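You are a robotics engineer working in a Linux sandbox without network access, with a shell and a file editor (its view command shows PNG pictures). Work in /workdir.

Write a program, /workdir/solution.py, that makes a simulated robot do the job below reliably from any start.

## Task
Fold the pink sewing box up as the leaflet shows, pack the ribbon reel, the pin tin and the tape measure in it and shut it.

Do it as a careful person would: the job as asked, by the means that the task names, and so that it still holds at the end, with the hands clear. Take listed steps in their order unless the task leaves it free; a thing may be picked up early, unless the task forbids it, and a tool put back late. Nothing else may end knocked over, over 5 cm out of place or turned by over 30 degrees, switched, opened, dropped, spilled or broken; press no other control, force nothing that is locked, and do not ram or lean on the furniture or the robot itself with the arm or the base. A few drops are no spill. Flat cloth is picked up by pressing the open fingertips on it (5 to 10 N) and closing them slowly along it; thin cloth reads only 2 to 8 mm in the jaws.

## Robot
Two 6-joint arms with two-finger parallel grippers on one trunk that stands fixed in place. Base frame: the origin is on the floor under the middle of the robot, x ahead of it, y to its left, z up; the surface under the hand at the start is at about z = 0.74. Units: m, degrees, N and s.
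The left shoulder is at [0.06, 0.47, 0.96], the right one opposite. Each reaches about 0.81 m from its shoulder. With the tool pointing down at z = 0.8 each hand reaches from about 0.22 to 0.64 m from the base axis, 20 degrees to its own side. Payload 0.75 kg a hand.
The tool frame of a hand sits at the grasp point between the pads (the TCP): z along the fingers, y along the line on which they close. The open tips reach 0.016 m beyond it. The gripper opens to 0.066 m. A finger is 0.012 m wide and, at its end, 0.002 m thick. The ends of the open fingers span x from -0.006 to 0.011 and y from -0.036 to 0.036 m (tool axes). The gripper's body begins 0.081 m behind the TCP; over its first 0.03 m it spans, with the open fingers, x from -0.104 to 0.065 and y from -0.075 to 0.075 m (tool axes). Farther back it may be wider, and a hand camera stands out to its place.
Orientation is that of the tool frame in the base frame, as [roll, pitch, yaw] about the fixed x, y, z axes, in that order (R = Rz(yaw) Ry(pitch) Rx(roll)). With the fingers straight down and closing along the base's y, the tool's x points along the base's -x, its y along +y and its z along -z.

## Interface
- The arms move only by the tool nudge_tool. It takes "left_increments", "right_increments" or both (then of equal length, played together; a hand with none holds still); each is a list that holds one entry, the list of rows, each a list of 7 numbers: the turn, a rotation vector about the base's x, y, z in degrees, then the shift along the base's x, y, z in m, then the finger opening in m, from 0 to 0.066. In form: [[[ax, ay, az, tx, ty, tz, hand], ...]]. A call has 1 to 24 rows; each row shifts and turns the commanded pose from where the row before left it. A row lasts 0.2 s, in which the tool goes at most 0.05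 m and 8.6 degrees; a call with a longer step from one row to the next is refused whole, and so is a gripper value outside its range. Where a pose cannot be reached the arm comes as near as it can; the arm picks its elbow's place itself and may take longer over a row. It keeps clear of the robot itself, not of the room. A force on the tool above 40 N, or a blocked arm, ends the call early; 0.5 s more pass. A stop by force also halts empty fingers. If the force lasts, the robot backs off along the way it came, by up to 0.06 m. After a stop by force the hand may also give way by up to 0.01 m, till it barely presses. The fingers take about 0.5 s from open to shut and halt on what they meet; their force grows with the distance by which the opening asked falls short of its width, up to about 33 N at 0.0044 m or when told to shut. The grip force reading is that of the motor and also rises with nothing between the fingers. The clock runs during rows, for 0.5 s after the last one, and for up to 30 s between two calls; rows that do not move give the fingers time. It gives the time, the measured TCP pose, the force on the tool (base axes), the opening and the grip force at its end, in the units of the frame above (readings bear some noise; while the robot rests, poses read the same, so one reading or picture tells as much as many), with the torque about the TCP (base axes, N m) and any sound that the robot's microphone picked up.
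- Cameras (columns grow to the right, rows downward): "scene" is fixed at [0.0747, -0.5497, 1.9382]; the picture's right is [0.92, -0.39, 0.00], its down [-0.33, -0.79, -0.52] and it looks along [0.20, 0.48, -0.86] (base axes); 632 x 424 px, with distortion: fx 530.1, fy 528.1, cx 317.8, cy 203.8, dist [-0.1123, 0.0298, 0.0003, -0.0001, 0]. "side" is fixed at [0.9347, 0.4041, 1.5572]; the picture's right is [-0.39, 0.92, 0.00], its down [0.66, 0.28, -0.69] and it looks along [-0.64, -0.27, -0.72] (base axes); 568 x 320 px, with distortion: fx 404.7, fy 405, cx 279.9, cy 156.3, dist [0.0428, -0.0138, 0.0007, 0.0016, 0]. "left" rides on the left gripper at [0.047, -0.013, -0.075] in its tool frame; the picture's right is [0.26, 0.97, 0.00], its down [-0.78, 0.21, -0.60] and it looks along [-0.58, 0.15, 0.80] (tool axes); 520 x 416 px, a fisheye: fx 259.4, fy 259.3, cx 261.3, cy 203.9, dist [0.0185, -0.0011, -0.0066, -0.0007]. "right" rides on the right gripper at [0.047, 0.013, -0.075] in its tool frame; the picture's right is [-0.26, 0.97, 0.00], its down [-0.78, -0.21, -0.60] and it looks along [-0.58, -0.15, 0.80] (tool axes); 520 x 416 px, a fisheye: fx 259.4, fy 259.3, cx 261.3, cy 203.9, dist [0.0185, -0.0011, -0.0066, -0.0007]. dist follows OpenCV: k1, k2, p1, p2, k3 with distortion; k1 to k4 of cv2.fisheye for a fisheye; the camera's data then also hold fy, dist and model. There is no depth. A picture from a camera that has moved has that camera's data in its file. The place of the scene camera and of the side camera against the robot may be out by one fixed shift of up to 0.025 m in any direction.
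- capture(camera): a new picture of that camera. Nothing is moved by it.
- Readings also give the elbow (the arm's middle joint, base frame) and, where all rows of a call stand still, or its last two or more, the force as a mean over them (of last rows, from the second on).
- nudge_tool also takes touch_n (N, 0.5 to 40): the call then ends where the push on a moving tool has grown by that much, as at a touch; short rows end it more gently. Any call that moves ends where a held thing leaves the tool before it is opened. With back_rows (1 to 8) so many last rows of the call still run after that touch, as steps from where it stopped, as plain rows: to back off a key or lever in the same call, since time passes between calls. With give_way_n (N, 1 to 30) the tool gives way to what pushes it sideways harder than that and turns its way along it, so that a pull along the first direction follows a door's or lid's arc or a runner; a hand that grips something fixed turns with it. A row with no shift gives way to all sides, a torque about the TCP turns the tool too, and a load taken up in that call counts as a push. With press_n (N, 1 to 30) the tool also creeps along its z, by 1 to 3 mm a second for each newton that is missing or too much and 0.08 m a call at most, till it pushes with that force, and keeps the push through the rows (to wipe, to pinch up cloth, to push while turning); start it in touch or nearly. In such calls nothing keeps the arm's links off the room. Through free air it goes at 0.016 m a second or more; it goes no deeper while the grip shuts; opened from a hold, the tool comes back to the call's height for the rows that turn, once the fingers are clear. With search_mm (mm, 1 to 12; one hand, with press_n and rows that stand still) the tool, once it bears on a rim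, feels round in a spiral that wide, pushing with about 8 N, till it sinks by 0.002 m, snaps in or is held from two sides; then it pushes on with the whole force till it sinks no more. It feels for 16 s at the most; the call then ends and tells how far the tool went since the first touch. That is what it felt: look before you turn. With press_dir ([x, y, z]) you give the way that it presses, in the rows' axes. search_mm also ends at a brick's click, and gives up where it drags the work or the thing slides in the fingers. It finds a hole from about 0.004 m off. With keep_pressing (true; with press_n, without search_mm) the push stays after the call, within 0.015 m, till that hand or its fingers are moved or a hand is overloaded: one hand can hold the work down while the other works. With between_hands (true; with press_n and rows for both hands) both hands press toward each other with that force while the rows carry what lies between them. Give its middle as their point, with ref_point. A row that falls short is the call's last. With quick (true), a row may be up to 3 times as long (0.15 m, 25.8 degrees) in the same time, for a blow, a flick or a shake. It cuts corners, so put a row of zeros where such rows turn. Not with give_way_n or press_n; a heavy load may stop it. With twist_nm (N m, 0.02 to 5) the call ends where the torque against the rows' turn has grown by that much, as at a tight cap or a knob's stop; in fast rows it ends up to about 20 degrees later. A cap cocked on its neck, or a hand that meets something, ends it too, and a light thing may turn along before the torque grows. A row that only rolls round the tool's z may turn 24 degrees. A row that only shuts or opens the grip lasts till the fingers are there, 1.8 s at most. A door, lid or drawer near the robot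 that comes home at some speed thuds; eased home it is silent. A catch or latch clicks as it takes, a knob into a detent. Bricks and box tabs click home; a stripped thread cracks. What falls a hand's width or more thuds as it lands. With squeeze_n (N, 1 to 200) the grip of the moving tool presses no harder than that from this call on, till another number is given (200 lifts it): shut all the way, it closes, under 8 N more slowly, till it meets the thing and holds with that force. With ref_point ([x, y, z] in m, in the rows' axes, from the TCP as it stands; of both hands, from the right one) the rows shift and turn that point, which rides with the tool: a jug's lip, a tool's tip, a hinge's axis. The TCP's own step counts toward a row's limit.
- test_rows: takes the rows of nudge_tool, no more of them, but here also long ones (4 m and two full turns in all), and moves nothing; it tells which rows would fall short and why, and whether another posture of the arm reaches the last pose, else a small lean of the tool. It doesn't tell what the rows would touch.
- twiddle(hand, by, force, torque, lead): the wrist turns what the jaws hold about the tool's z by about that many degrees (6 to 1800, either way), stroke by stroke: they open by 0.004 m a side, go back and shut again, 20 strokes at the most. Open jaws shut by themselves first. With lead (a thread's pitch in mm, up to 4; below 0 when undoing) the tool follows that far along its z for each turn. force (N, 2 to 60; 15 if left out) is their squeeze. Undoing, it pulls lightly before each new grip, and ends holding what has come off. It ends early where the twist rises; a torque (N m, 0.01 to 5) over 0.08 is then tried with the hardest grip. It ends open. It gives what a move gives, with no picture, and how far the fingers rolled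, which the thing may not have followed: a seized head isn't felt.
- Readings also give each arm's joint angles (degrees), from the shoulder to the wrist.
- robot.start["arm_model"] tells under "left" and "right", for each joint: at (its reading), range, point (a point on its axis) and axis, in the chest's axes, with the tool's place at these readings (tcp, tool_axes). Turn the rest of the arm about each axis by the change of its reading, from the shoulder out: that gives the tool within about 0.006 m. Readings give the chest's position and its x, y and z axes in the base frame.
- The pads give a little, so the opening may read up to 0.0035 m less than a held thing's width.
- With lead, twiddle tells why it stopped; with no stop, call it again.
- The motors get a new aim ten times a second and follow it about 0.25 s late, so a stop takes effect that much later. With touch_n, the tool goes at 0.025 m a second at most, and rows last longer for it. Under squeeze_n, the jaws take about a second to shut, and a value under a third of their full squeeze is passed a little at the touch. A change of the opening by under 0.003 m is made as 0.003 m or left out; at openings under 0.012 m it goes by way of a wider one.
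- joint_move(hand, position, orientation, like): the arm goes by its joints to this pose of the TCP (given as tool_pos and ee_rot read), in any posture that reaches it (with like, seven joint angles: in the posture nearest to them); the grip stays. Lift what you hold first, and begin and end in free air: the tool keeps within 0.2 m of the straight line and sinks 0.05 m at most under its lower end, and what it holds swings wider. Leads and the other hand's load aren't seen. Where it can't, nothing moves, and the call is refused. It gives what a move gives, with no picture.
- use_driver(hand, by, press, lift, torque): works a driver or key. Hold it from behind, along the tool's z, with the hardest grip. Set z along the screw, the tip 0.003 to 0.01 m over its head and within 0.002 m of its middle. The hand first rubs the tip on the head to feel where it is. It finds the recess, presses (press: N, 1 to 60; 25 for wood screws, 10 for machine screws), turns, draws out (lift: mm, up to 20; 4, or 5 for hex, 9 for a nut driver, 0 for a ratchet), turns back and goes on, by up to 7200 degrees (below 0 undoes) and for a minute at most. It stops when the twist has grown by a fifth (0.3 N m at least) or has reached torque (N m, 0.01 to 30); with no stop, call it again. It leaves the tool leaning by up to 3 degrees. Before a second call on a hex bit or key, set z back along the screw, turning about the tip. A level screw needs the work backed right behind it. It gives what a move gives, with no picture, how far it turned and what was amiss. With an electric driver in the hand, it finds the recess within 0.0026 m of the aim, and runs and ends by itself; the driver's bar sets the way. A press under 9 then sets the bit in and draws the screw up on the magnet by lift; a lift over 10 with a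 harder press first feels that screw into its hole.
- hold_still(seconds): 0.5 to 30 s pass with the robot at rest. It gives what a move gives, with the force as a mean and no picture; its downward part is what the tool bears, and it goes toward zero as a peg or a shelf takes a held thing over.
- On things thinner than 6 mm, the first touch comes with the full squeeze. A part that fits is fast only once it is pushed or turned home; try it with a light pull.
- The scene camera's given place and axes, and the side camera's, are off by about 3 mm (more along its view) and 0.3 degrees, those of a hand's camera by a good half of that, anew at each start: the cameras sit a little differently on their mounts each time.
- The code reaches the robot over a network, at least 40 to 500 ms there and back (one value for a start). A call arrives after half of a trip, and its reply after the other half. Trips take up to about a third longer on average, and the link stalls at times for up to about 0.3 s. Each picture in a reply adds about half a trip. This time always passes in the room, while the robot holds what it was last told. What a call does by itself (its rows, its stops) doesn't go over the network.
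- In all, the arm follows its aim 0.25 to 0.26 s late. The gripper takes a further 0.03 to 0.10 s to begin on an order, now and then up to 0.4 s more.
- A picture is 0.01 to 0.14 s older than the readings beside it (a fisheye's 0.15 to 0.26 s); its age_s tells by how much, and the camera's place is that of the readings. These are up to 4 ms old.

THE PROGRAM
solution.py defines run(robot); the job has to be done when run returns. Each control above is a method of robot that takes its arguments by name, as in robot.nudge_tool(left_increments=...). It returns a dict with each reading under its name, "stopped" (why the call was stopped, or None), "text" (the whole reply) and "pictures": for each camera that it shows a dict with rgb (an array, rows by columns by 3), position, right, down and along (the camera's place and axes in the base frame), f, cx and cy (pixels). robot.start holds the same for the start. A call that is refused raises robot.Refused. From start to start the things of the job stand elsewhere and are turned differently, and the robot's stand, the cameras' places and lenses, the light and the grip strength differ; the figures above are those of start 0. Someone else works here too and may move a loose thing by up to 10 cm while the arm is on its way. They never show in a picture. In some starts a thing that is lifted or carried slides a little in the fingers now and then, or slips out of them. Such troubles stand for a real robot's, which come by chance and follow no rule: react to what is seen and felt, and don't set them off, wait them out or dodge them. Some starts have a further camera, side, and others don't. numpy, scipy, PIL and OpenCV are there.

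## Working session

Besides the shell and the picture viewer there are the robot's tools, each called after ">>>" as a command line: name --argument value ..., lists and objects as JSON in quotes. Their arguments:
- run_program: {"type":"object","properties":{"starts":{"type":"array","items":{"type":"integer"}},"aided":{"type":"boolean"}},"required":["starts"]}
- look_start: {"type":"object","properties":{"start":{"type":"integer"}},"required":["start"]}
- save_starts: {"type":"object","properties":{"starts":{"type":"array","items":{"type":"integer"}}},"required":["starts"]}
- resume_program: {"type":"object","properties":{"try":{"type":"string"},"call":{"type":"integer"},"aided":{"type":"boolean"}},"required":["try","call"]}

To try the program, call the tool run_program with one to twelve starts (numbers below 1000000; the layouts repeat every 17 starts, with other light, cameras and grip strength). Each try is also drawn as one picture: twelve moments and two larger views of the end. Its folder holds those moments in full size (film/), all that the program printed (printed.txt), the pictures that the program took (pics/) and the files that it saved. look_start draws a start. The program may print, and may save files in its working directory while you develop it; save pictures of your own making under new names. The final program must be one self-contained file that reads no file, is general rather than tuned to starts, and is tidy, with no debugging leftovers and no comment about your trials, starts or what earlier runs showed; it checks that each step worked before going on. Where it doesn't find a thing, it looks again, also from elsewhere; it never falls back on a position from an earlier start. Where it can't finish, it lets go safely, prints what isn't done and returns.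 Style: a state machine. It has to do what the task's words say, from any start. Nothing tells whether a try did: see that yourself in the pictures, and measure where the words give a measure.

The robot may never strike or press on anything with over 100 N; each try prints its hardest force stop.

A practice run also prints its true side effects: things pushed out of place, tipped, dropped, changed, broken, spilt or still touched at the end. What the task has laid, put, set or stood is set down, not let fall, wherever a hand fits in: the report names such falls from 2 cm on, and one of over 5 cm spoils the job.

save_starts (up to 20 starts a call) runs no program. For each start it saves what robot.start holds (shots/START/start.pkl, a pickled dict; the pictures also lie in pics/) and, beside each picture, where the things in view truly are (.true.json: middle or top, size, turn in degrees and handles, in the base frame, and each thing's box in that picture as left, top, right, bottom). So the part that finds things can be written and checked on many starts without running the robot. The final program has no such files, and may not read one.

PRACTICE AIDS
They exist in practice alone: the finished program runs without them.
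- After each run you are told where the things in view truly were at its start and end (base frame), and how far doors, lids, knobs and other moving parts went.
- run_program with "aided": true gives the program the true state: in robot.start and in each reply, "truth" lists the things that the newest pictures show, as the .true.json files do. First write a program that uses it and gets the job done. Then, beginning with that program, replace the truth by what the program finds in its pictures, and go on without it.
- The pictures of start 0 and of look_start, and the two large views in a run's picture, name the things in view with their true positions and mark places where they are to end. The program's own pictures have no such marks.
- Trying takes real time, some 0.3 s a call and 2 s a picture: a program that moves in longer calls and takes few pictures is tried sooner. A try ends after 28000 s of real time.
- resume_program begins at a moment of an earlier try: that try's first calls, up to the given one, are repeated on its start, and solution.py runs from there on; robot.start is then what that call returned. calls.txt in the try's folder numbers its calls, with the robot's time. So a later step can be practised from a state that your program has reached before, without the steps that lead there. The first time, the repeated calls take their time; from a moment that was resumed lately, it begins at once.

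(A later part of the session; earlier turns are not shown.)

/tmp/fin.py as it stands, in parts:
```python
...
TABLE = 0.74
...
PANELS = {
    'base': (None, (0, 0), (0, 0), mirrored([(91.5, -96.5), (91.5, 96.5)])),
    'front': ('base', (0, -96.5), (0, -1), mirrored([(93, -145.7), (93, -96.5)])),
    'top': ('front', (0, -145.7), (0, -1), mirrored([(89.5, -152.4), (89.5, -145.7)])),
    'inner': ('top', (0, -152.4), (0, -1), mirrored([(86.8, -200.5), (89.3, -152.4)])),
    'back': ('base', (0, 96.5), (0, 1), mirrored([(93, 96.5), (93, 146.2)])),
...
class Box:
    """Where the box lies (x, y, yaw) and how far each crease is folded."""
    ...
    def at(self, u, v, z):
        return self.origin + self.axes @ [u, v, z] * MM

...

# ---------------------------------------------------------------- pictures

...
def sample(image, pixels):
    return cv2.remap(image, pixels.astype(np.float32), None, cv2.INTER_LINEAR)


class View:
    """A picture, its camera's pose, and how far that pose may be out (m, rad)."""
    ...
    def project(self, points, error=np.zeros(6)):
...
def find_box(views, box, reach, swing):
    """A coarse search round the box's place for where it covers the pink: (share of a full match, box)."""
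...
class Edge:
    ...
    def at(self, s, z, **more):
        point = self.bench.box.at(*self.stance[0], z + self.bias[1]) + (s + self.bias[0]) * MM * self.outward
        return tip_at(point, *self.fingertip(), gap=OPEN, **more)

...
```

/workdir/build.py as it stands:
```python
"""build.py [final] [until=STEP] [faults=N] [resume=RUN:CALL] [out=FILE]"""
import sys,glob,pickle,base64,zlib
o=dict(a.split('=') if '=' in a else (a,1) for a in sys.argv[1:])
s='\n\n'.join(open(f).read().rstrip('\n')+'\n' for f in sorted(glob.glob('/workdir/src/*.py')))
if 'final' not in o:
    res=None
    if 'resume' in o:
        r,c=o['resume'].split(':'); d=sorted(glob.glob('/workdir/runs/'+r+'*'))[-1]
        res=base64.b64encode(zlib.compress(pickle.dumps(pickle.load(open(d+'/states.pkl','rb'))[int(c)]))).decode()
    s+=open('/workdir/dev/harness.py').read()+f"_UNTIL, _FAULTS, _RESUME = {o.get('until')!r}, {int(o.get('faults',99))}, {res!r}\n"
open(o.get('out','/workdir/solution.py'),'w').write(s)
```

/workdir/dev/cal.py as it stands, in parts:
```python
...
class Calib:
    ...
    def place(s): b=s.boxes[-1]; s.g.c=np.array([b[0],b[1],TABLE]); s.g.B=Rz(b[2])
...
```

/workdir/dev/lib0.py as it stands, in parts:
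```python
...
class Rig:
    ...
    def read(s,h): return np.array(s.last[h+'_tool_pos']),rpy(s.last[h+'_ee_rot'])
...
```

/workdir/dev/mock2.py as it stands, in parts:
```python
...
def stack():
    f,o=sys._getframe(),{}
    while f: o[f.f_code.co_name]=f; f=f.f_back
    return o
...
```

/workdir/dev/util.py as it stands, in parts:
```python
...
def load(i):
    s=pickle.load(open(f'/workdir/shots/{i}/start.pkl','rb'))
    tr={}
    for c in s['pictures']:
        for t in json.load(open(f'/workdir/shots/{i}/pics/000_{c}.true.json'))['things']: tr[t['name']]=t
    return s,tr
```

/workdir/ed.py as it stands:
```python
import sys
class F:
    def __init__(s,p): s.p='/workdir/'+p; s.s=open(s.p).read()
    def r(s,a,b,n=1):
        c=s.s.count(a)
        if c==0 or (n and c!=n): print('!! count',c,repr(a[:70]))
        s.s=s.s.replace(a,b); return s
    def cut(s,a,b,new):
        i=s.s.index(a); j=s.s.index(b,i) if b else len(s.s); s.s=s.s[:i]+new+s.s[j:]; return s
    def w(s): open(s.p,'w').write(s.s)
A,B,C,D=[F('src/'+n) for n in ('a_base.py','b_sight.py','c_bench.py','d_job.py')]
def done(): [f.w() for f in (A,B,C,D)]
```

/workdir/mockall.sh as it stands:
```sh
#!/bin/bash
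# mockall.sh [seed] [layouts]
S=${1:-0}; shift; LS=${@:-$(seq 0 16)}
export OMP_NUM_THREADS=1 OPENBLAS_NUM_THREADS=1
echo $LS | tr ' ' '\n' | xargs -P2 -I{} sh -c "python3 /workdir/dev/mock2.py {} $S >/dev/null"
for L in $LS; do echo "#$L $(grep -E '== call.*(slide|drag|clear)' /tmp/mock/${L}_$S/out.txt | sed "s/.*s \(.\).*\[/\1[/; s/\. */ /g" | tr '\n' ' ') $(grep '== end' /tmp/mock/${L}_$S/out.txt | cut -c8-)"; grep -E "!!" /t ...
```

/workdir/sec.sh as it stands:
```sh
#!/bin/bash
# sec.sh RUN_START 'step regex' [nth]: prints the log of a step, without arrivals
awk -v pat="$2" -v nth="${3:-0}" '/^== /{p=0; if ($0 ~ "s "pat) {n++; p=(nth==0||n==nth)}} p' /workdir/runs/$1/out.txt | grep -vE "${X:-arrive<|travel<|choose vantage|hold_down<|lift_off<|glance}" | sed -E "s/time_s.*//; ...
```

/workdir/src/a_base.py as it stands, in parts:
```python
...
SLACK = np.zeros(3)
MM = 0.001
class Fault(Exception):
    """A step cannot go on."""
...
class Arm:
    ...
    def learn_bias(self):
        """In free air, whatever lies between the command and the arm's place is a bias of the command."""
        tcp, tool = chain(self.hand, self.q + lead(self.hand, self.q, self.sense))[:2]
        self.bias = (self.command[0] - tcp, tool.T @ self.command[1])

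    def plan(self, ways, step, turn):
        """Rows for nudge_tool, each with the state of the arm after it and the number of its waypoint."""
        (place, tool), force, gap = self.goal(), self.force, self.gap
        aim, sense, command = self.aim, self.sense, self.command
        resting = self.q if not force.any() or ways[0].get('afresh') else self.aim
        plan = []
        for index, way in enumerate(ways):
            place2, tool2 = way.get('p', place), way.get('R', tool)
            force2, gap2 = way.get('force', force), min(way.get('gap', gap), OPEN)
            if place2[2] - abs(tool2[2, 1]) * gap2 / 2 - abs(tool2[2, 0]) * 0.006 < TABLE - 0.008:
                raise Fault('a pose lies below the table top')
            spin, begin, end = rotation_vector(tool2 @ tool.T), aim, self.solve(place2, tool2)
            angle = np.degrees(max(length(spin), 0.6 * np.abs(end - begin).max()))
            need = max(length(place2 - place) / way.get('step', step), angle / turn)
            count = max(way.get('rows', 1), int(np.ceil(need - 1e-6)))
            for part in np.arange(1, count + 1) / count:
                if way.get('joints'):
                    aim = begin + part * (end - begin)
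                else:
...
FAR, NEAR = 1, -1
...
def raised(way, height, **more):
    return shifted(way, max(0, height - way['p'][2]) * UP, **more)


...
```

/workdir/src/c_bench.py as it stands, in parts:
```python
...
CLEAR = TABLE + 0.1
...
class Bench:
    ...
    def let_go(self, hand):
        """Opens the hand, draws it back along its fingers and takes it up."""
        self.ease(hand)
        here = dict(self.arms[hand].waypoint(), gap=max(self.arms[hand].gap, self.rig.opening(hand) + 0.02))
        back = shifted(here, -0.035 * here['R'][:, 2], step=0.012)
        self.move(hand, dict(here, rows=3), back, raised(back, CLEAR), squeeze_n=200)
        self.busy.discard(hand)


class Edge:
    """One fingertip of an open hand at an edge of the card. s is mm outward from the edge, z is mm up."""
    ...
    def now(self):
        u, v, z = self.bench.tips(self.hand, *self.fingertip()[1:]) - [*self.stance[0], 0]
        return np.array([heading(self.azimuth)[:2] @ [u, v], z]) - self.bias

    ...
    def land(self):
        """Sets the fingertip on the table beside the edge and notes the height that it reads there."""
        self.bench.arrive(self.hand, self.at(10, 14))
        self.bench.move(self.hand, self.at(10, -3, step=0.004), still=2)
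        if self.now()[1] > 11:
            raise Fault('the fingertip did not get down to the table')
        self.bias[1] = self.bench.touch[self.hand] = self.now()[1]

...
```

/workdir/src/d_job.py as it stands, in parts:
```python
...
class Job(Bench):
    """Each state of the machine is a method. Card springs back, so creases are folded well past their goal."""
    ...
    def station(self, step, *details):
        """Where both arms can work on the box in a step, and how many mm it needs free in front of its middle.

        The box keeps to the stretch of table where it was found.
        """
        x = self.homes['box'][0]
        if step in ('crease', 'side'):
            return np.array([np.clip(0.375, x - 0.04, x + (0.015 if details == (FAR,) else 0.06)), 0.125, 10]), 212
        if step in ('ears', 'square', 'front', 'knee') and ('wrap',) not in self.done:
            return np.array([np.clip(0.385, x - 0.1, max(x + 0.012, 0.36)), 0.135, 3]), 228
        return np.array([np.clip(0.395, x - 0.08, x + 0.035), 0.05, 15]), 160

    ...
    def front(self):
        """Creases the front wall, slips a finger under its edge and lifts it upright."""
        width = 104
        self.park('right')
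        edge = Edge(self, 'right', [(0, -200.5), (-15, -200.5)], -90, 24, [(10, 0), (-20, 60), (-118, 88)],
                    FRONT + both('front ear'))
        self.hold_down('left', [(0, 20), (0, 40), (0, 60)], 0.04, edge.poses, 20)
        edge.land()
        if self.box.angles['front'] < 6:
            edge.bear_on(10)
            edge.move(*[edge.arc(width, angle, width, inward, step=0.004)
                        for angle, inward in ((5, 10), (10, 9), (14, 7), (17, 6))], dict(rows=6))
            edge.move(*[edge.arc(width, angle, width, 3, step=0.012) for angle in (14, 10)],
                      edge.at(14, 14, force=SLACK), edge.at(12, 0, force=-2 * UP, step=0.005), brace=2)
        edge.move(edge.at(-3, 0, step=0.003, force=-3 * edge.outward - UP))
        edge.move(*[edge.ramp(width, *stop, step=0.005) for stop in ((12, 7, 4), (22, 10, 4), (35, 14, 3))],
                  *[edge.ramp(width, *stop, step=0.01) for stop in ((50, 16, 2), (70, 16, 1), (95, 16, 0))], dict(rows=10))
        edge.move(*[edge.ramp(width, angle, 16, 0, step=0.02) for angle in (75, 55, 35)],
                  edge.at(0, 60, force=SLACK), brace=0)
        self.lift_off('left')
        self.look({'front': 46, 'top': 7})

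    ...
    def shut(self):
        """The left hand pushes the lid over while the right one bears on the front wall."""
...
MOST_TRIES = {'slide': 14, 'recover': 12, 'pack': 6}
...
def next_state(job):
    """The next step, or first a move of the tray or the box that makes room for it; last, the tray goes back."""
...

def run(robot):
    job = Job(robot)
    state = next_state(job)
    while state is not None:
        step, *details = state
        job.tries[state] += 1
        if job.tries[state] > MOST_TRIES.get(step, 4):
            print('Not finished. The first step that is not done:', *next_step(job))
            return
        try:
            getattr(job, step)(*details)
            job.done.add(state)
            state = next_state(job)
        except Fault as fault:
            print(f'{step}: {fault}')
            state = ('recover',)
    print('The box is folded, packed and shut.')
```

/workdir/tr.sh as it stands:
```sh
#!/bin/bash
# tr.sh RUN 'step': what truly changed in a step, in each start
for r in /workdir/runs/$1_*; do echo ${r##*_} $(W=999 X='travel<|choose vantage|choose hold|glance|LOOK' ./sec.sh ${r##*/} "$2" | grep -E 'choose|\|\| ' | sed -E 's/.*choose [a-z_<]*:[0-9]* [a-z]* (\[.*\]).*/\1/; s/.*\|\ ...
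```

```bash
cd /workdir && sed -n '/    def front(self)/,/    def knee/p' src/d_job.py | tail -9; python3 build.py final out=/tmp/fin.py; cat > /tmp/t.py <<'EOF'
exec(open('/tmp/fin.py').read())
import pickle,json,glob
L={0:(.34,.191,9),1:(.434,.162,10),2:(.386,.127,-16),3:(.462,.097,13),4:(.326,.126,20),5:(.355,.1,15),6:(.477,.201,-2),7:(.439,.14,25),8:(.355,.109,9),9:(.355,.049,-3),10:(.453,.109,-3),11:(.459,.173,-8),12:(.446,.192,-2),13:(.35,.156,28),14:(.478,.197,-1),15:(.404,.082,-2),16:(.5,.267,-9)}
tiles=[]
for n,pl in L.items():
    st=pickle.load(open(f'shots/{n}/start.pkl','rb')); pic=st['pictures']['scene']; v=View(pic)
    m,b=find_box([v],Box(pl),0.05,5); off=np.r_[(b.place-pl)[:2],0]
    xs=np.arange(0.72,0.1,-0.0025); ys=np.arange(0.55,-0.25,-0.0025)
    X,Y=np.meshgrid(xs,ys,indexing='ij'); P=np.stack([X,Y,np.full_like(X,TABLE)],-1)+off
    im=np.ascontiguousarray(sample(np.asarray(pic['rgb']),v.project(P))[...,::-1])
    def px(p): return (int((0.55-p[1])/0.0025),int((0.72-p[0])/0.0025))
    x=pl[0]; S=Box((np.clip(0.375,x-0.04,x+0.06),0.125,10))
    for name in PANELS: cv2.polylines(im,[np.array([px(S.at(*c,0)) for c in PANELS[name][3]])],True,(0,140,0),1)
    cv2.circle(im,px(S.at(-153,-20,0)),3,(0,0,255),-1)
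    cv2.putText(im,str(n),(5,20),0,0.7,(255,255,0),2); tiles.append(im)
tiles+=[tiles[0]*0]*3
cv2.imwrite('v/a.png',np.vstack([np.hstack(tiles[k:k+5]) for k in range(0,20,5)]))
EOF
python3 /tmp/t.py
```

```text
        edge.move(edge.at(-3, 0, step=0.003, force=-3 * edge.outward - UP))
        edge.move(*[edge.ramp(width, *stop, step=0.005) for stop in ((12, 7, 4), (22, 10, 4), (35, 14, 3))],
                  *[edge.ramp(width, *stop, step=0.01) for stop in ((50, 16, 2), (70, 16, 1), (95, 16, 0))], dict(rows=10))
        edge.move(*[edge.ramp(width, angle, 16, 0, step=0.02) for angle in (75, 55, 35)],
                  edge.at(0, 60, force=SLACK), brace=0)
        self.lift_off('left')
        self.look({'front': 46, 'top': 7})

    def knee(self):
```

View /workdir/v/a.png

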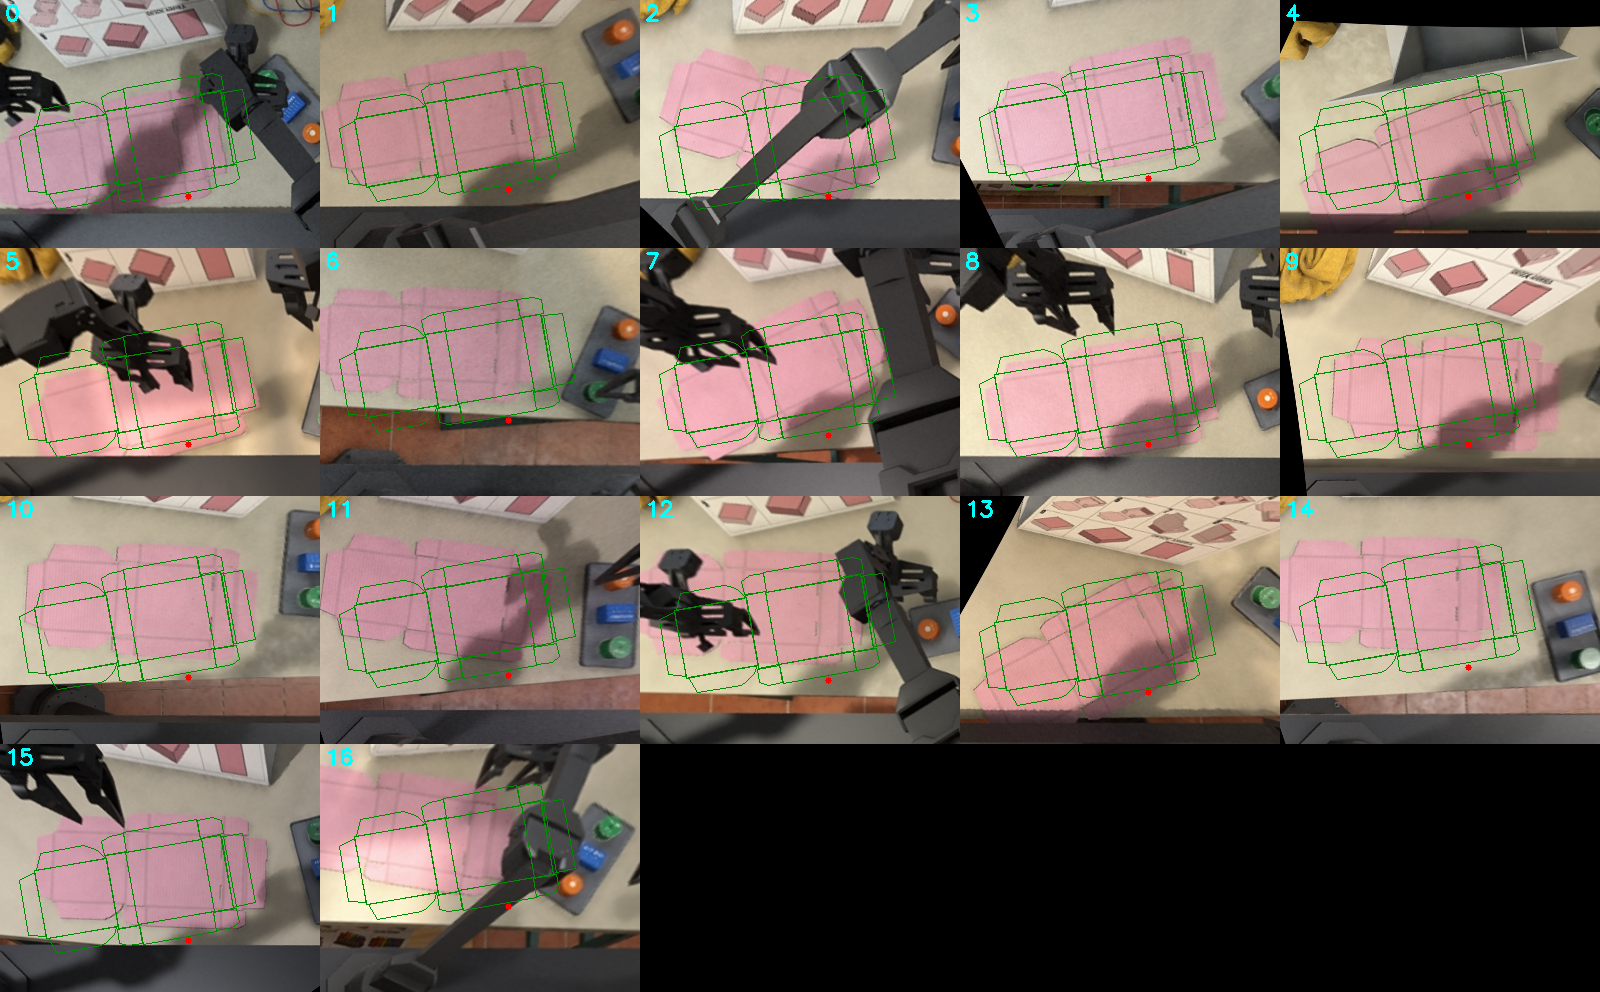

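```bash
cd /workdir && cat > _e.py <<'EOF'
from ed import *
D.r("""            return np.array([np.clip(0.375, x - 0.04, x + (0.015 if details == (FAR,) else 0.06)), 0.125, 10]), 212
""", """            nearer, further = (0.04, 0.015) if details == (FAR,) else (0, 0.06)
            return np.array([np.clip(0.375, x - nearer, x + further), 0.125, 10]), 212
""")
D.r("((5, 10), (10, 9), (14, 7), (17, 6))]", "((5, 10), (10, 9), (14, 7), (20, 6), (26, 6), (31, 6))]")
D.r("for angle in (14, 10)],", "for angle in (24, 17, 12)],")
D.r("edge.at(14, 14, force=SLACK)", "edge.at(14, 18, force=SLACK)")
A.r("""            if place2[2] - abs(tool2[2, 1]) * gap2 / 2 - abs(tool2[2, 0]) * 0.006 < TABLE - 0.008:
""", """            if place2[2] < min(TABLE - 0.008 + abs(tool2[2, 1]) * gap2 / 2 + abs(tool2[2, 0]) * 0.006, place[2] - MM):
""")
C.r("""        if self.now()[1] > 11:
            raise Fault('the fingertip did not get down to the table')
""", """        if not -3 < self.now()[1] < 11:
            raise Fault('the fingertip did not find the table')
""")
C.r("""raised(back, CLEAR), squeeze_n=200)
""", """raised(back, CLEAR), still=1, squeeze_n=200)
        self.arms[hand].learn_bias()
""")
D.cut("def run(robot):", "    print('The box is folded, packed and shut.')", '''def run(robot):
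    job = Job(robot)
    state, stuck = next_state(job), None
    while state is not None:
        job.tries[state] += 1
        if job.tries[state] > MOST_TRIES.get(state[0], 4):
            state, stuck = ('recover',), next_state(job) or state
        step, *details = state
        try:
            getattr(job, step)(*details)
            job.done.add(state)
            state = next_state(job)
        except Fault as fault:
            print(f'{step}: {fault}')
            state = ('recover',)
        if stuck:
            print('Not finished. This step and those after it are not done:', *stuck)
            return
''')
done()
EOF
python3 _e.py; N=4 ./mockall.sh 2 2>&1 | cut -c1-200 | grep -v 'notion right'; X='arrive<|travel<|choose vantage' ./sec.sh 043_start0 drag | cut -c1-170;  ./tr.sh 043 slide
```

```text
#0 d[ 443 -209 -49 ] s[375 125 10 ] s[355 125 10 ]  call 53 158s cpu 1 (340 191 9.0)
 FAULT crease 1 the fingertip did not find the table [1246, 1084]
#1 s[434 125 10 ]  call 29 81s cpu 1 (434 162 10.0)
 FAULT crease -1 the fingertip did not find the table [1246, 1084]
#2 s[386 125 10 ] s[375 125 10 ]  call 48 141s cpu 1 (386 127 -16.0)
 FAULT crease -1 the fingertip did not find the table [1246, 1084]
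 FAULT crease 1 the fingertip did not find the table [1246, 1084]
#3 s[462 125 10 ]  call 29 81s cpu 1 (462 97 13.0)
 FAULT crease -1 the fingertip did not find the table [1246, 1084]
#4 s[375 125 10 ] s[341 125 10 ]  call 48 142s cpu 1 (326 126 20.0)
 FAULT crease 1 the fingertip did not find the table [1246, 1084]
#5 s[375 125 10 ]  call 55 164s cpu 1 (355 100 15.0)
 FAULT crease -1 the fingertip did not find the table [1246, 1084]
 FAULT side 1 the fingertip did not find the table [1262, 1084]
#6 d[ 435 -234 65 ] s[477 125 10 ] s[437 125 10 ]  call 52 150s cpu 1 (477 201 -2.0)
 FAULT crease -1 the fingertip did not find the table [1246, 1084]
 FAULT crease 1 the fingertip did not find the table [1246, 1084]
#7 s[439 125 10 ]  call 29 82s cpu 1 (439 140 25.0)
 FAULT crease -1 the fingertip did not find the table [1246, 1084]
#8 s[375 125 10 ]  call 42 123s cpu 1 (355 109 9.0)
 FAULT crease -1 the fingertip did not find the table [1246, 1084]
 FAULT crease 1 the fingertip did not find the table [1246, 1084]
#9 s[375 125 10 ]  call 29 84s cpu 1 (355 49 -3.0)
 FAULT crease -1 the fingertip did not find the table [1246, 1084]
#10 s[453 125 10 ]  call 29 82s cpu 1 (453 109 -3.0)
 FAULT crease -1 the fingertip did not find the table [1246, 1084]
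#11 s[459 125 10 ]  call 29 83s cpu 1 (459 173 -8.0)
 FAULT crease -1 the fingertip did not find the table [1246, 1084]
#12 s[446 125 10 ]  call 29 82s cpu 1 (446 192 -2.0)
 FAULT crease -1 the fingertip did not find the table [1246, 1084]
#13 s[375 125 10 ] s[362 135 3 ]  call 123 378s cpu 3 (350 156 28.0)
 FAULT front the fingertip did not find the table [1354, 1084]
#14 s[478 135 10 ]  call 29 82s cpu 1 (478 197 -1.0)
 FAULT crease -1 the fingertip did not find the table [1246, 1084]
#15 s[404 125 10 ]  call 29 82s cpu 1 (404 82 -2.0)
 FAULT crease -1 the fingertip did not find the table [1246, 1084]
#16 d[ 434 -243 -123 ] s[500 125 10 ]  call 34 98s cpu 1 (500 267 -9.0)
 FAULT crease -1 the fingertip did not find the table [1246, 1084]
== call 27 27s drag [ 443.6 -209.4  132. ]
  find tray v19 [ 446.  -184.4  132. ] truth (array([ 443., -184.,  744.]), -49.0, 0)
  find ribbon reel v19 [ 511.6 -128.4    0. ] truth (array([ 507., -129.,  753.]), -59.0, 0)
  find pin tin v19 [ 445.6 -185.4  135. ] truth (array([ 443., -184.,  753.]), -45.0, 0)
  find tape measure v19 [ 378.6 -241.4    0. ] truth (array([ 381., -241.,  753.]), -39.0, 0)
   choose drag:1190 right [0 0 90] 4 things 
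  32 36s tow<drag:1193 |R [48 -385 10] e[1 -1 6] F[-3 -2 9] w66.0 ||
  33 38s tow<drag:1193 |R [43 -410 10] e[3 -1 6] F[4 1 2] w66.0 ||
  34 41s lift_off<tow<drag:1193 |R [44 -410 104] e[3 0 4] F[0 0 -6] w66.0 ||
  find tray v20 [ 446.  -209.4  129. ] truth (array([ 443., -209.,  744.]), -49.0, 0)
  find ribbon reel v20 [ 512.6 -152.4    0. ] truth (array([ 508., -153.,  753.]), -59.0, 0)
  find pin tin v20 [ 445.6 -209.4  135. ] truth (array([ 443., -209.,  753.]), -45.0, 0)
  find tape measure v20 [ 379.6 -265.4    0. ] truth (array([ 381., -266.,  753.]), -39.0, 0)
== call 549 924s drag [ 443.6 -184.4  132. ]
  find tray v181 [ 446.  -204.6  132. ] truth (array([ 444., -203.,  744.]), -49.0, 0)
   choose drag:1190 right [0 0 15] 50 leaflet 
  555 934s tow<drag:1193 |R [12 -267 10] e[2 -1 6] F[0 -1 12] w66.0 ||
  556 936s tow<drag:1193 |R [15 -247 10] e[3 0 6] F[-8 -4 12] w66.0 ||
  557 939s lift_off<tow<drag:1193 |R [12 -245 101] e[0 1 1] F[-1 1 -5] w66.0 ||
  find tray v182 [ 446. -182.  132.] truth (array([ 445., -182.,  744.]), -48.0, 0)
start0 [[0 0] 0 0]; box+[31 -62 2];[[0 0] 0 0]; box+[-19 -4 -1];[[0 0] 0 0]; box+[19 -2 2];[[30 290] 0 0]; box+[11 8 -6];[[0 -60] 0 0]; box+[-28 -2 -4];[[30 290] 0 0]; box+[-1 -56 5];[[30 290] 0 0]; box+[10 -32 3];
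start10 [[30 290] 0 0]; box+[-28 13 12];[[0 -60] 0 0]; box+[-35 4 -6];[[30 290] 0 0]; box+[-9 -76 7];[[0 0] 0 0]; box+[12 -15 2];
start11 [[30 290] 0 0]; box+[-41 -41 15];[[0 0] 0 0]; box+[-25 1 -1];
start12 [[30 290] 0 0]; box+[-36 -55 11];[[0 -60] 0 0]; box+[-22 -3 -5];[[30 290] 0 0]; box+[-5 -67 4];[[0 0] 0 0]; box+[20 -27 4];
start6 [[30 290] 0 0]; box+[-38 -68 11];
start8 [[0 0] 0 0]; box+[17 16 1];[[30 290] 0 0]; box+[11 8 -4];[[30 290] 0 0]; box+[-5 -65 4];[[30 290] 0 0]; box+[6 -23 3];
```

```bash
cd /workdir && cut -c1-220 dev/mock2.py
```

```text
"""Dry run with perfect tracking and stubbed vision: mock2.py LAYOUT [seed]"""
import sys,os,numpy as np,subprocess
os.environ['OMP_NUM_THREADS']='1'
sys.path.insert(0,'/workdir/dev')
from util import load
from scipy.spatial.transform import Rotation as Rot
from scipy.spatial import cKDTree
L=int(sys.argv[1]); seed=int(sys.argv[2]) if len(sys.argv)>2 else 0; rng=np.random.default_rng(seed*100+L); noise=float(seed>0)
d=f'/tmp/mock/{L}_{seed}'; os.makedirs(d,exist_ok=True); os.chdir(d)
subprocess.run(['python3','/workdir/build.py','faults=1',f'out={d}/s.py'])
exec(compile(open('s.py').read(),'s.py','exec'))
_D.mock=True
st,tr=load(L)
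LEAF={0:(605,130,12),4:(576,45,10),5:(635,55,8),9:(585,95,-18),2:(610,130,2),13:(600,200,-12)}
x,y,a=LEAF.get(L,(max(659,tr['pink sewing box']['centre'][0]*1e3+225),130,0)); s_,h_=np.mgrid[-210:211:10,0:341:10].reshape(2,-1)
leaf=cKDTree((np.c_[h_*sin(15),s_,h_*cos(15)]@about(UP,a).T+[x,y,740])*MM)
t=tr['notions tray']; TRAY=Box((*t['centre'][:2],t['yaw']))
def stack():
    f,o=sys._getframe(),{}
    while f: o[f.f_code.co_name]=f; f=f.f_back
    return o
plan0=Arm.plan; QUEUE={}
def plan(s,*a,**k):
    p=plan0(s,*a,**k); QUEUE[s.hand]=[e[1][0] for e in p]; return p
Arm.plan=plan
class Robot:
    class Refused(Exception): pass
    def __init__(s):
        s.start=dict(st,truth=list(tr.values())); s.cur={k:v for k,v in st.items() if k!='pictures'}; s.q={h:read_joints(st,h) for h in HANDS}; s.cmd={h:chain(h,s.q[h])[:2] for h in HANDS}
    def rep(s):
        for h in HANDS:
            p,R=chain(h,s.q[h])[:2]; s.cur[h+'_tool_pos']=list(p); s.cur[h+'_ee_rot']=list(Rot.from_matrix(R).as_euler('xyz',degrees=True)); s.cur[h+'_joint angles']=list(np.insert(np.degrees(s.q[h]),2,0))
        return dict(s.cur,stopped=None,text='click' if 'press_tabs' in stack() or 'tabs' in stack() else '')
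    def nudge_tool(s,left_increments=None,right_increments=None,**kw):
        n=len((left_increments or right_increments)[0]); assert 1<=n<=24; warn={}; S=stack(); job=_D.job
        def low(k,v,lim):
            if v<lim: warn[k]=min(warn.get(k,99),round(v*1e3))
        free=any(k in S for k in ('arrive','travel')) and job.box is not None
        if free: c=job.box.cloud(); boxtree=cKDTree(c[c[:,2]>TABLE+0.006].reshape(-1,3))
        for k in range(n):
            for h,r in zip(HANDS,(left_increments,right_increments)):
                if r is None: continue
                x=r[0][k]; assert len(r[0])==n and np.linalg.norm(x[:3])<=8.6 and np.linalg.norm(x[3:6])<=0.05 and 0<=x[6]<=0.066,x
                p,R=s.cmd[h]; s.cmd[h]=(p+x[3:6],rotation(np.radians(x[:3]))@R); q=joints_for(h,*s.cmd[h])
                if QUEUE[h]: s.q[h]=QUEUE[h].pop(0)
                least=0.002
                if h=='right' and any(k in S for k in ('clench','press_tabs','steady','tabs')): least=0.0085
                if h=='right' and 'pack' in S and x[6]<0.04: least=S['pack'].f_locals['width']-0.002
                s.cur[h+'_opening']=max(x[6],least)
                if q is None: warn['UNREACH '+h]=1; continue
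                dq=np.degrees(q)
                if abs(dq[4])<8 or dq[1]>67 or dq[4]>126 or abs(dq[3])>175 or abs(dq[5])>175 or dq[2]<12 or dq[2]>170: warn['LIMIT '+h]=dq.round()
            C={h:hand_cloud(dict(zip('pR',job.arms[h].pose(s.q[h])),gap=s.cur[h+'_opening'])) for h in HANDS}
            low('hands',cKDTree(C['left']).query(C['right'],distance_upper_bound=0.05)[0].min(),0.012)
            for h,r in zip(HANDS,(left_increments,right_increments)):
                if r is None: continue
                c=C[h]; low('table '+h,c[:len(BODY),2].min()-TABLE,0.004); low('stand '+h,np.maximum(c[:,0]-0.175,c[:,2]-0.833).min(),0.0)
                low('leaflet '+h,leaf.query(c,distance_upper_bound=0.05)[0].min(),0.015)
                if 'pack' not in S and 'drag' not in S:
                    l=np.abs(TRAY.local(c)); low('tray '+h,np.max(l-[65,130,9],axis=1).min()*MM,0.002)
                    for nm in NOTIONS:
                        if nm in job.places: low('notion '+h,np.maximum(np.linalg.norm(c[:,:2]-job.places[nm][:2],axis=1)-0.03,c[:,2]-0.763).min(),0.001)
                if free: low('box '+h,boxtree.query(c,distance_upper_bound=0.05)[0].min(),0.004)
        if warn: _P('   !! WARN',_D.where,warn)
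        s.cur['time_s']=round(s.cur['time_s']+0.2*n+0.9,1); return s.rep()
    def hold_still(s,seconds): s.cur['time_s']+=seconds+0.3; return s.rep()
class V: number=0
Cameras.view=lambda s,name:V()
def find_box(views,box,*a): b=tr['pink sewing box']; return 1,Box((*b['centre'][:2],b['yaw']))
OFF={h:noise*rng.normal(size=6)*np.radians([0.3,0.6,0.6,1.5,1.5,2.5]) for h in HANDS}
def sight(s,hand,blank): s.rig.arms[hand].offset=OFF[hand]; return blank
Cameras.sight=sight; Cameras.agree=lambda s:True; Cameras.settle_fixed=lambda s,b:None
class F: share=1; found=500; support={n:1 for n in PANELS}
def measure(s,views,expect,*a,**k):
    f=F(); f.box=s.box.folded({n:a+noise*rng.normal()*1.5 for n,a in expect.items()}); f.box=f.box.moved(f.box.place+noise*rng.normal(size=3)*[0.002,0.002,0.7])
    l=np.abs(TRAY.local(f.box.cloud())); c=np.max(l-[65,130,10],axis=1).min()
    if c<3: _P('   !! WARN box on tray',round(c))
    c=leaf.query(f.box.cloud())[0].min()
    if c<0.01: _P('   !! WARN box at leaflet',round(c*1e3))
    return f
Bench.measure=measure; Bench.glance=lambda s,h,*a,**k:None
def find_thing(name,views,middle,reach,*a,**k):
    global TRAY
    job=_D.job; t=tr[name.replace('tray','notions tray')]; S=stack()
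    if 'drag' in S and 'change' in S['drag'].f_locals:
        p=job.places[name]+S['drag'].f_locals['change']
        if name=='tray': TRAY=Box(p)
        return p
    return job.places.get(name,np.array([*t['centre'][:2],t['yaw']*(name in('pin tin','tray'))]))
if os.path.exists('/workdir/dev/mock_extra.py'): exec(open('/workdir/dev/mock_extra.py').read())
run(Robot())
```

```bash
cd /workdir && cat >> dev/mock_extra.py <<'EOF'
_now0=Edge.now
Edge.now=lambda s: np.maximum(_now0(s),[-999,2]) if 'land' in stack() else _now0(s)
EOF
N=4 ./mockall.sh 2 2>&1 | cut -c1-200 | grep -v 'notion right'; python3 build.py faults=3
```

```text
#0 d[ 443 -209 -49 ] s[375 125 10 ] s[355 125 10 ] s[375 125 10 ] s[360 135 3 ] s[375 60 15 ] d[ 443 -184 -49 ]  call 265 787s cpu 8 (340 191 9.0)
oose wing left [36 1 0] 1 elbow 
#1 s[434 125 10 ] s[394 125 10 ] s[434 125 10 ] s[385 135 3 ] s[395 50 15 ]  call 250 737s cpu 6 (434 162 10.0)
oose knee left [0 10 1] -0 reach 
oose wing left [36 1 0] 2 elbow 
#2 s[386 125 10 ] s[385 135 3 ] s[395 50 15 ]  call 259 784s cpu 6 (386 127 -16.0)
#3 s[462 125 10 ] s[422 125 10 ] s[462 125 10 ] s[385 135 3 ] s[395 50 15 ]  call 257 760s cpu 6 (462 97 13.0)
#4 s[375 125 10 ] s[341 125 10 ] s[375 125 10 ] s[360 135 3 ] s[361 50 15 ]  call 254 756s cpu 6 (326 126 20.0)
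 WARN arrive<ears {'leaflet left': 13}
#5 s[375 125 10 ] s[367 135 3 ] s[390 50 15 ]  call 246 738s cpu 6 (355 100 15.0)
#6 d[ 435 -234 65 ] s[477 125 10 ] s[437 125 10 ] s[477 125 10 ] s[385 135 3 ] s[397 60 15 ] c[400 2  78 17 3] d[ 435 -164 65 ]  call 269 791s cpu 6 (477 201 -2.0)
#7 s[439 125 10 ] s[399 125 10 ] s[439 125 10 ] s[385 135 3 ] s[395 50 15 ]  call 253 756s cpu 5 (439 140 25.0)
#8 s[375 125 10 ] s[367 135 3 ] s[390 50 15 ]  call 246 736s cpu 5 (355 109 9.0)
#9 s[375 125 10 ] s[367 135 3 ] s[390 50 15 ]  call 250 758s cpu 6 (355 49 -3.0)
 WARN arrive<ears {'leaflet right': 8}
 WARN ears {'leaflet right': 12}
#10 s[453 125 10 ] s[413 125 10 ] s[453 125 10 ] s[385 135 3 ] s[395 50 15 ]  call 252 747s cpu 5 (453 109 -3.0)
#11 s[459 125 10 ] s[419 125 10 ] s[459 125 10 ] s[385 135 3 ] s[395 75 15 ]  call 264 781s cpu 5 (459 173 -8.0)
#12 s[446 125 10 ] s[406 125 10 ] s[446 125 10 ] s[385 135 3 ] s[395 50 15 ]  call 252 748s cpu 5 (446 192 -2.0)
#13 s[375 125 10 ] s[362 135 3 ] s[385 50 15 ]  call 246 735s cpu 6 (350 156 28.0)
#14 s[478 135 10 ] s[438 130 10 ] s[478 135 10 ] s[385 145 3 ] s[398 65 15 ]  call 250 739s cpu 6 (478 197 -1.0)
#15 s[404 125 10 ] s[375 125 10 ] s[404 125 10 ] s[385 135 3 ] s[395 50 15 ]  call 250 742s cpu 6 (404 82 -2.0)
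#16 d[ 434 -243 -123 ] s[500 125 10 ] s[460 125 10 ] s[500 125 10 ] s[400 135 3 ] s[420 60 15 ] c[417 7 131 6  15 2] d[ 434 -118 -123 ]  call 274 809s cpu 6 (500 267 -9.0)
```

>>> run_program --starts '[35,36,37,38,39,40,43,45,47,48,49,50]' --aided true

```text
start 35: the program ran to its end; ended at 970 s after 489 calls; force stops 0; side effects: sewing box is still touched; sewing box front is still touched; sewing box inner is still touched; sewing box back is still touched; picture: runs/044_start35/film.png
truly, at the start (base frame, m): pink sewing box middle [0.434, 0.162, 0.741], turned 10.0 degrees; ribbon reel middle [0.472, -0.26, 0.753], turned 107.0 degrees; pink sewing box inside top [0.433, 0.164, 0.743], turned 10.0 degrees; pin tin middle [0.548, -0.222, 0.753], turned 121.0 degrees; tape measure middle [0.623, -0.182, 0.753], turned 127.0 degrees; pink sewing box left side middle [0.319, 0.143, 0.741], turned to 0.0 degrees (shut 90.0, open 0.0); pink sewing box front wall middle [0.454, 0.042, 0.741], turned to -0.0 degrees (shut 90.0, open 0.0); pink sewing box left front ear middle [0.34, 0.022, 0.741], turned to -0.0 degrees (shut 90.0, open 0.0); pink sewing box wall top middle [0.459, 0.015, 0.741], turned to -0.0 degrees (shut 90.0, open 0.0); pink sewing box inner wall middle [0.463, -0.012, 0.741], turned to 0.0 degrees (shut 90.0, open 0.0); pink sewing box right side middle [0.548, 0.181, 0.741], turned to 0.0 degrees (shut 90.0, open 0.0); pink sewing box back wall middle [0.413, 0.282, 0.741], turned to -0.0 degrees (shut 90.0, open 0.0); pink sewing box right front ear middle [0.569, 0.061, 0.741], turned to -0.0 degrees (shut 90.0, open 0.0); pink sewing box left back ear middle [0.299, 0.262, 0.741], turned to 0.0 degrees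 (shut 90.0, open 0.0); pink sewing box right back ear middle [0.528, 0.3, 0.741], turned to 0.0 degrees (shut 90.0, open 0.0); pink sewing box lid middle [0.394, 0.396, 0.741], turned to 0.0 degrees (shut 90.0, open 0.0)
truly, at the end (base frame, m): pink sewing box middle [0.396, 0.052, 0.742], turned 14.0 degrees; ribbon reel middle [0.472, -0.26, 0.753], turned 107.0 degrees; pink sewing box inside top [0.395, 0.053, 0.744], turned 14.0 degrees; pin tin middle [0.548, -0.222, 0.753], turned 121.0 degrees; tape measure middle [0.623, -0.182, 0.753], turned 127.0 degrees; pink sewing box front wall middle [0.42, -0.042, 0.768], turned to 90.1 degrees (shut 90.0, open 0.0); pink sewing box inner wall middle [0.416, -0.029, 0.776], turned to 133.4 degrees (shut 90.0, open 0.0); pink sewing box wall top middle [0.419, -0.04, 0.796], turned to 21.9 degrees (shut 90.0, open 0.0); pink sewing box back wall middle [0.365, 0.169, 0.741], turned to 0.5 degrees (shut 90.0, open 0.0); pink sewing box right front ear middle [0.479, -0.023, 0.768], turned to 89.7 degrees (shut 90.0, open 0.0); pink sewing box right back ear middle [0.435, 0.158, 0.766], turned to 90.1 degrees (shut 90.0, open 0.0); pink sewing box left front ear middle [0.358, -0.054, 0.768], turned to 89.7 degrees (shut 90.0, open 0.0); pink sewing box left back ear middle [0.31, 0.127, 0.766], turned to 88.7 degrees (shut 90.0, open 0.0); pink sewing box right side middle [0.484, 0.075, 0.767], turned to 89.3 degrees (shut 90.0, open 0.0); pink sewing box left side middle [0.307, 0.029, 0.767], turned to 89.3 degrees (shut 90.0, open 0.0); pink sewing box lid middle [0.336, 0.281, 0.741], turned to -0.0 degrees (shut 90.0, open 0.0)
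truly, parts that move: pink sewing box left side turns from 90 (shut) to 0 (open) degrees: 0 at the start, 0 to 146.4 on the way, 89.3 at the end; pink sewing box front wall turns from 90 (shut) to 0 (open) degrees: -0 at the start, -0 to 91.2 on the way, 90.1 at the end; pink sewing box left front ear turns from 90 (shut) to 0 (open) degrees: -0 at the start, -27.9 to 148.6 on the way, 89.7 at the end; pink sewing box wall top turns from 90 (shut) to 0 (open) degrees: -0 at the start, -0 to 45.8 on the way, 21.9 at the end; pink sewing box inner wall turns from 90 (shut) to 0 (open) degrees: 0 at the start, 0 to 133.4 on the way, 133.4 at the end; pink sewing box right side turns from 90 (shut) to 0 (open) degrees: 0 at the start, 0 to 146.4 on the way, 89.3 at the end; pink sewing box back wall turns from 90 (shut) to 0 (open) degrees: -0 at the start, -0.2 to 8.5 on the way, 0.5 at the end; pink sewing box right front ear turns from 90 (shut) to 0 (open) degrees: -0 at the start, -27.9 to 140.3 on the way, 89.7 at the end
wrap: the tabs did not click home
wrap: the inner wall did not come home
wrap: the inner wall did not come home
wrap: the inner wall did not come home

start 36: the program ran to its end; ended at 861 s after 490 calls; force stops 0; side effects: none; picture: runs/044_start36/film.png
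truly, at the start (base frame, m): pink sewing box middle [0.386, 0.127, 0.741], turned -16.0 degrees; ribbon reel middle [0.514, -0.287, 0.753], turned -111.0 degrees; pink sewing box inside top [0.387, 0.129, 0.743], turned -16.0 degrees; pin tin middle [0.431, -0.272, 0.753], turned -97.0 degrees; tape measure middle [0.347, -0.258, 0.753], turned -91.0 degrees; notions tray middle [0.431, -0.272, 0.744], turned -101.0 degrees; pink sewing box front wall middle [0.352, 0.011, 0.741], turned to -0.0 degrees (shut 90.0, open 0.0); pink sewing box wall top middle [0.344, -0.016, 0.741], turned to -0.0 degrees (shut 90.0, open 0.0); pink sewing box inner wall middle [0.336, -0.043, 0.741], turned to 0.0 degrees (shut 90.0, open 0.0); pink sewing box left front ear middle [0.24, 0.042, 0.741], turned to -0.0 degrees (shut 90.0, open 0.0); pink sewing box left side middle [0.275, 0.16, 0.741], turned to 0.0 degrees (shut 90.0, open 0.0); pink sewing box right front ear middle [0.463, -0.023, 0.741], turned to -0.0 degrees (shut 90.0, open 0.0); pink sewing box right side middle [0.498, 0.094, 0.741], turned to 0.0 degrees (shut 90.0, open 0.0); pink sewing box back wall middle [0.42, 0.243, 0.741], turned to -0.0 degrees (shut 90.0, open 0.0); pink sewing box left back ear middle [0.309, 0.275, 0.741], turned to 0.0 degrees (shut 90.0, open 0.0); pink sewing box right back ear middle [0.531, 0.21, 0.741], turned to 0.0 degrees (shut 90.0, open 0.0)
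truly, at the end (base frame, m): pink sewing box inside top [0.402, 0.053, 0.743], turned 13.0 degrees; notions tray middle [0.431, -0.272, 0.744], turned -101.0 degrees; pink sewing box lid middle [0.401, 0.055, 0.787], turned to 91.6 degrees (shut 90.0, open 0.0); pink sewing box left lid wing middle [0.316, 0.034, 0.768], turned to 87.9 degrees (shut 90.0, open 0.0); pink sewing box left side middle [0.313, 0.031, 0.766], turned to 89.4 degrees (shut 90.0, open 0.0); pink sewing box wall top middle [0.423, -0.04, 0.791], turned to 82.2 degrees (shut 90.0, open 0.0); pink sewing box back wall middle [0.381, 0.145, 0.766], turned to 90.5 degrees (shut 90.0, open 0.0); pink sewing box inner wall middle [0.422, -0.036, 0.767], turned to 96.9 degrees (shut 90.0, open 0.0); pink sewing box lid flap middle [0.421, -0.033, 0.764], turned to 88.8 degrees (shut 90.0, open 0.0); pink sewing box front wall middle [0.424, -0.043, 0.766], turned to 89.5 degrees (shut 90.0, open 0.0); pink sewing box right lid wing middle [0.487, 0.072, 0.768], turned to 87.9 degrees (shut 90.0, open 0.0); pink sewing box right side middle [0.492, 0.071, 0.766], turned to 89.5 degrees (shut 90.0, open 0.0); sewing box leaflet middle [0.736, 0.11, 0.873], turned -87.0 degrees; red test lead middle [0.769, -0.29, 0.758]
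truly, parts that move: pink sewing box front wall turns from 90 (shut) to 0 (open) degrees: -0 at the start, -0 to 90.6 on the way, 89.5 at the end; pink sewing box wall top turns from 90 (shut) to 0 (open) degrees: -0 at the start, -0 to 98.3 on the way, 82.2 at the end; pink sewing box inner wall turns from 90 (shut) to 0 (open) degrees: 0 at the start, -1.5 to 111.1 on the way, 96.9 at the end; pink sewing box left front ear turns from 90 (shut) to 0 (open) degrees: -0 at the start, -33.6 to 142.3 on the way, 89.6 at the end; pink sewing box left side turns from 90 (shut) to 0 (open) degrees: 0 at the start, 0 to 148 on the way, 89.4 at the end; pink sewing box right front ear turns from 90 (shut) to 0 (open) degrees: -0 at the start, -22.1 to 140.7 on the way, 89.6 at the end; pink sewing box right side turns from 90 (shut) to 0 (open) degrees: 0 at the start, 0 to 144.1 on the way, 89.5 at the end; pink sewing box back wall turns from 90 (shut) to 0 (open) degrees: -0 at the start, -2.4 to 90.6 on the way, 90.5 at the end
The box is folded, packed and shut.

start 37: the program ran to its end; ended at 936 s after 538 calls; force stops 0; side effects: none; picture: runs/044_start37/film.png
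truly, at the start (base frame, m): pink sewing box middle [0.462, 0.097, 0.741], turned 13.0 degrees; ribbon reel middle [0.493, -0.229, 0.753], turned -60.0 degrees; pink sewing box inside top [0.461, 0.099, 0.743], turned 13.0 degrees; pin tin middle [0.428, -0.283, 0.753], turned -46.0 degrees; tape measure middle [0.365, -0.339, 0.753], turned -40.0 degrees; pink sewing box left side middle [0.348, 0.071, 0.741], turned to 0.0 degrees (shut 90.0, open 0.0); pink sewing box left back ear middle [0.322, 0.189, 0.741], turned to 0.0 degrees (shut 90.0, open 0.0); pink sewing box left front ear middle [0.375, -0.048, 0.741], turned to -0.0 degrees (shut 90.0, open 0.0); notions tray middle [0.428, -0.283, 0.744], turned -50.0 degrees; pink sewing box back wall middle [0.435, 0.215, 0.741], turned to -0.0 degrees (shut 90.0, open 0.0); pink sewing box front wall middle [0.488, -0.021, 0.741], turned to -0.0 degrees (shut 90.0, open 0.0); pink sewing box inner wall middle [0.501, -0.075, 0.741], turned to 0.0 degrees (shut 90.0, open 0.0); pink sewing box wall top middle [0.495, -0.049, 0.741], turned to -0.0 degrees (shut 90.0, open 0.0); pink sewing box left lid wing middle [0.305, 0.308, 0.741], turned to 0.0 degrees (shut 90.0, open 0.0); pink sewing box lid middle [0.41, 0.328, 0.741], turned to 0.0 degrees (shut 90.0, open 0.0); pink sewing box right side middle [0.575, 0.122, 0.741], turned to 0.0 degrees (shut 90.0, open 0.0)
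truly, at the end (base frame, m): pink sewing box inside top [0.405, 0.048, 0.743], turned 14.0 degrees; notions tray middle [0.428, -0.283, 0.744], turned -50.0 degrees; pink sewing box lid middle [0.405, 0.051, 0.787], turned to 91.6 degrees (shut 90.0, open 0.0); pink sewing box left lid wing middle [0.32, 0.028, 0.768], turned to 87.9 degrees (shut 90.0, open 0.0); pink sewing box left side middle [0.317, 0.025, 0.766], turned to 89.4 degrees (shut 90.0, open 0.0); pink sewing box wall top middle [0.428, -0.044, 0.791], turned to 80.6 degrees (shut 90.0, open 0.0); pink sewing box back wall middle [0.383, 0.14, 0.766], turned to 90.5 degrees (shut 90.0, open 0.0); pink sewing box inner wall middle [0.427, -0.04, 0.767], turned to 98.5 degrees (shut 90.0, open 0.0); pink sewing box front wall middle [0.429, -0.047, 0.766], turned to 89.5 degrees (shut 90.0, open 0.0); pink sewing box right lid wing middle [0.49, 0.07, 0.768], turned to 87.9 degrees (shut 90.0, open 0.0); pink sewing box right side middle [0.495, 0.069, 0.766], turned to 89.4 degrees (shut 90.0, open 0.0)
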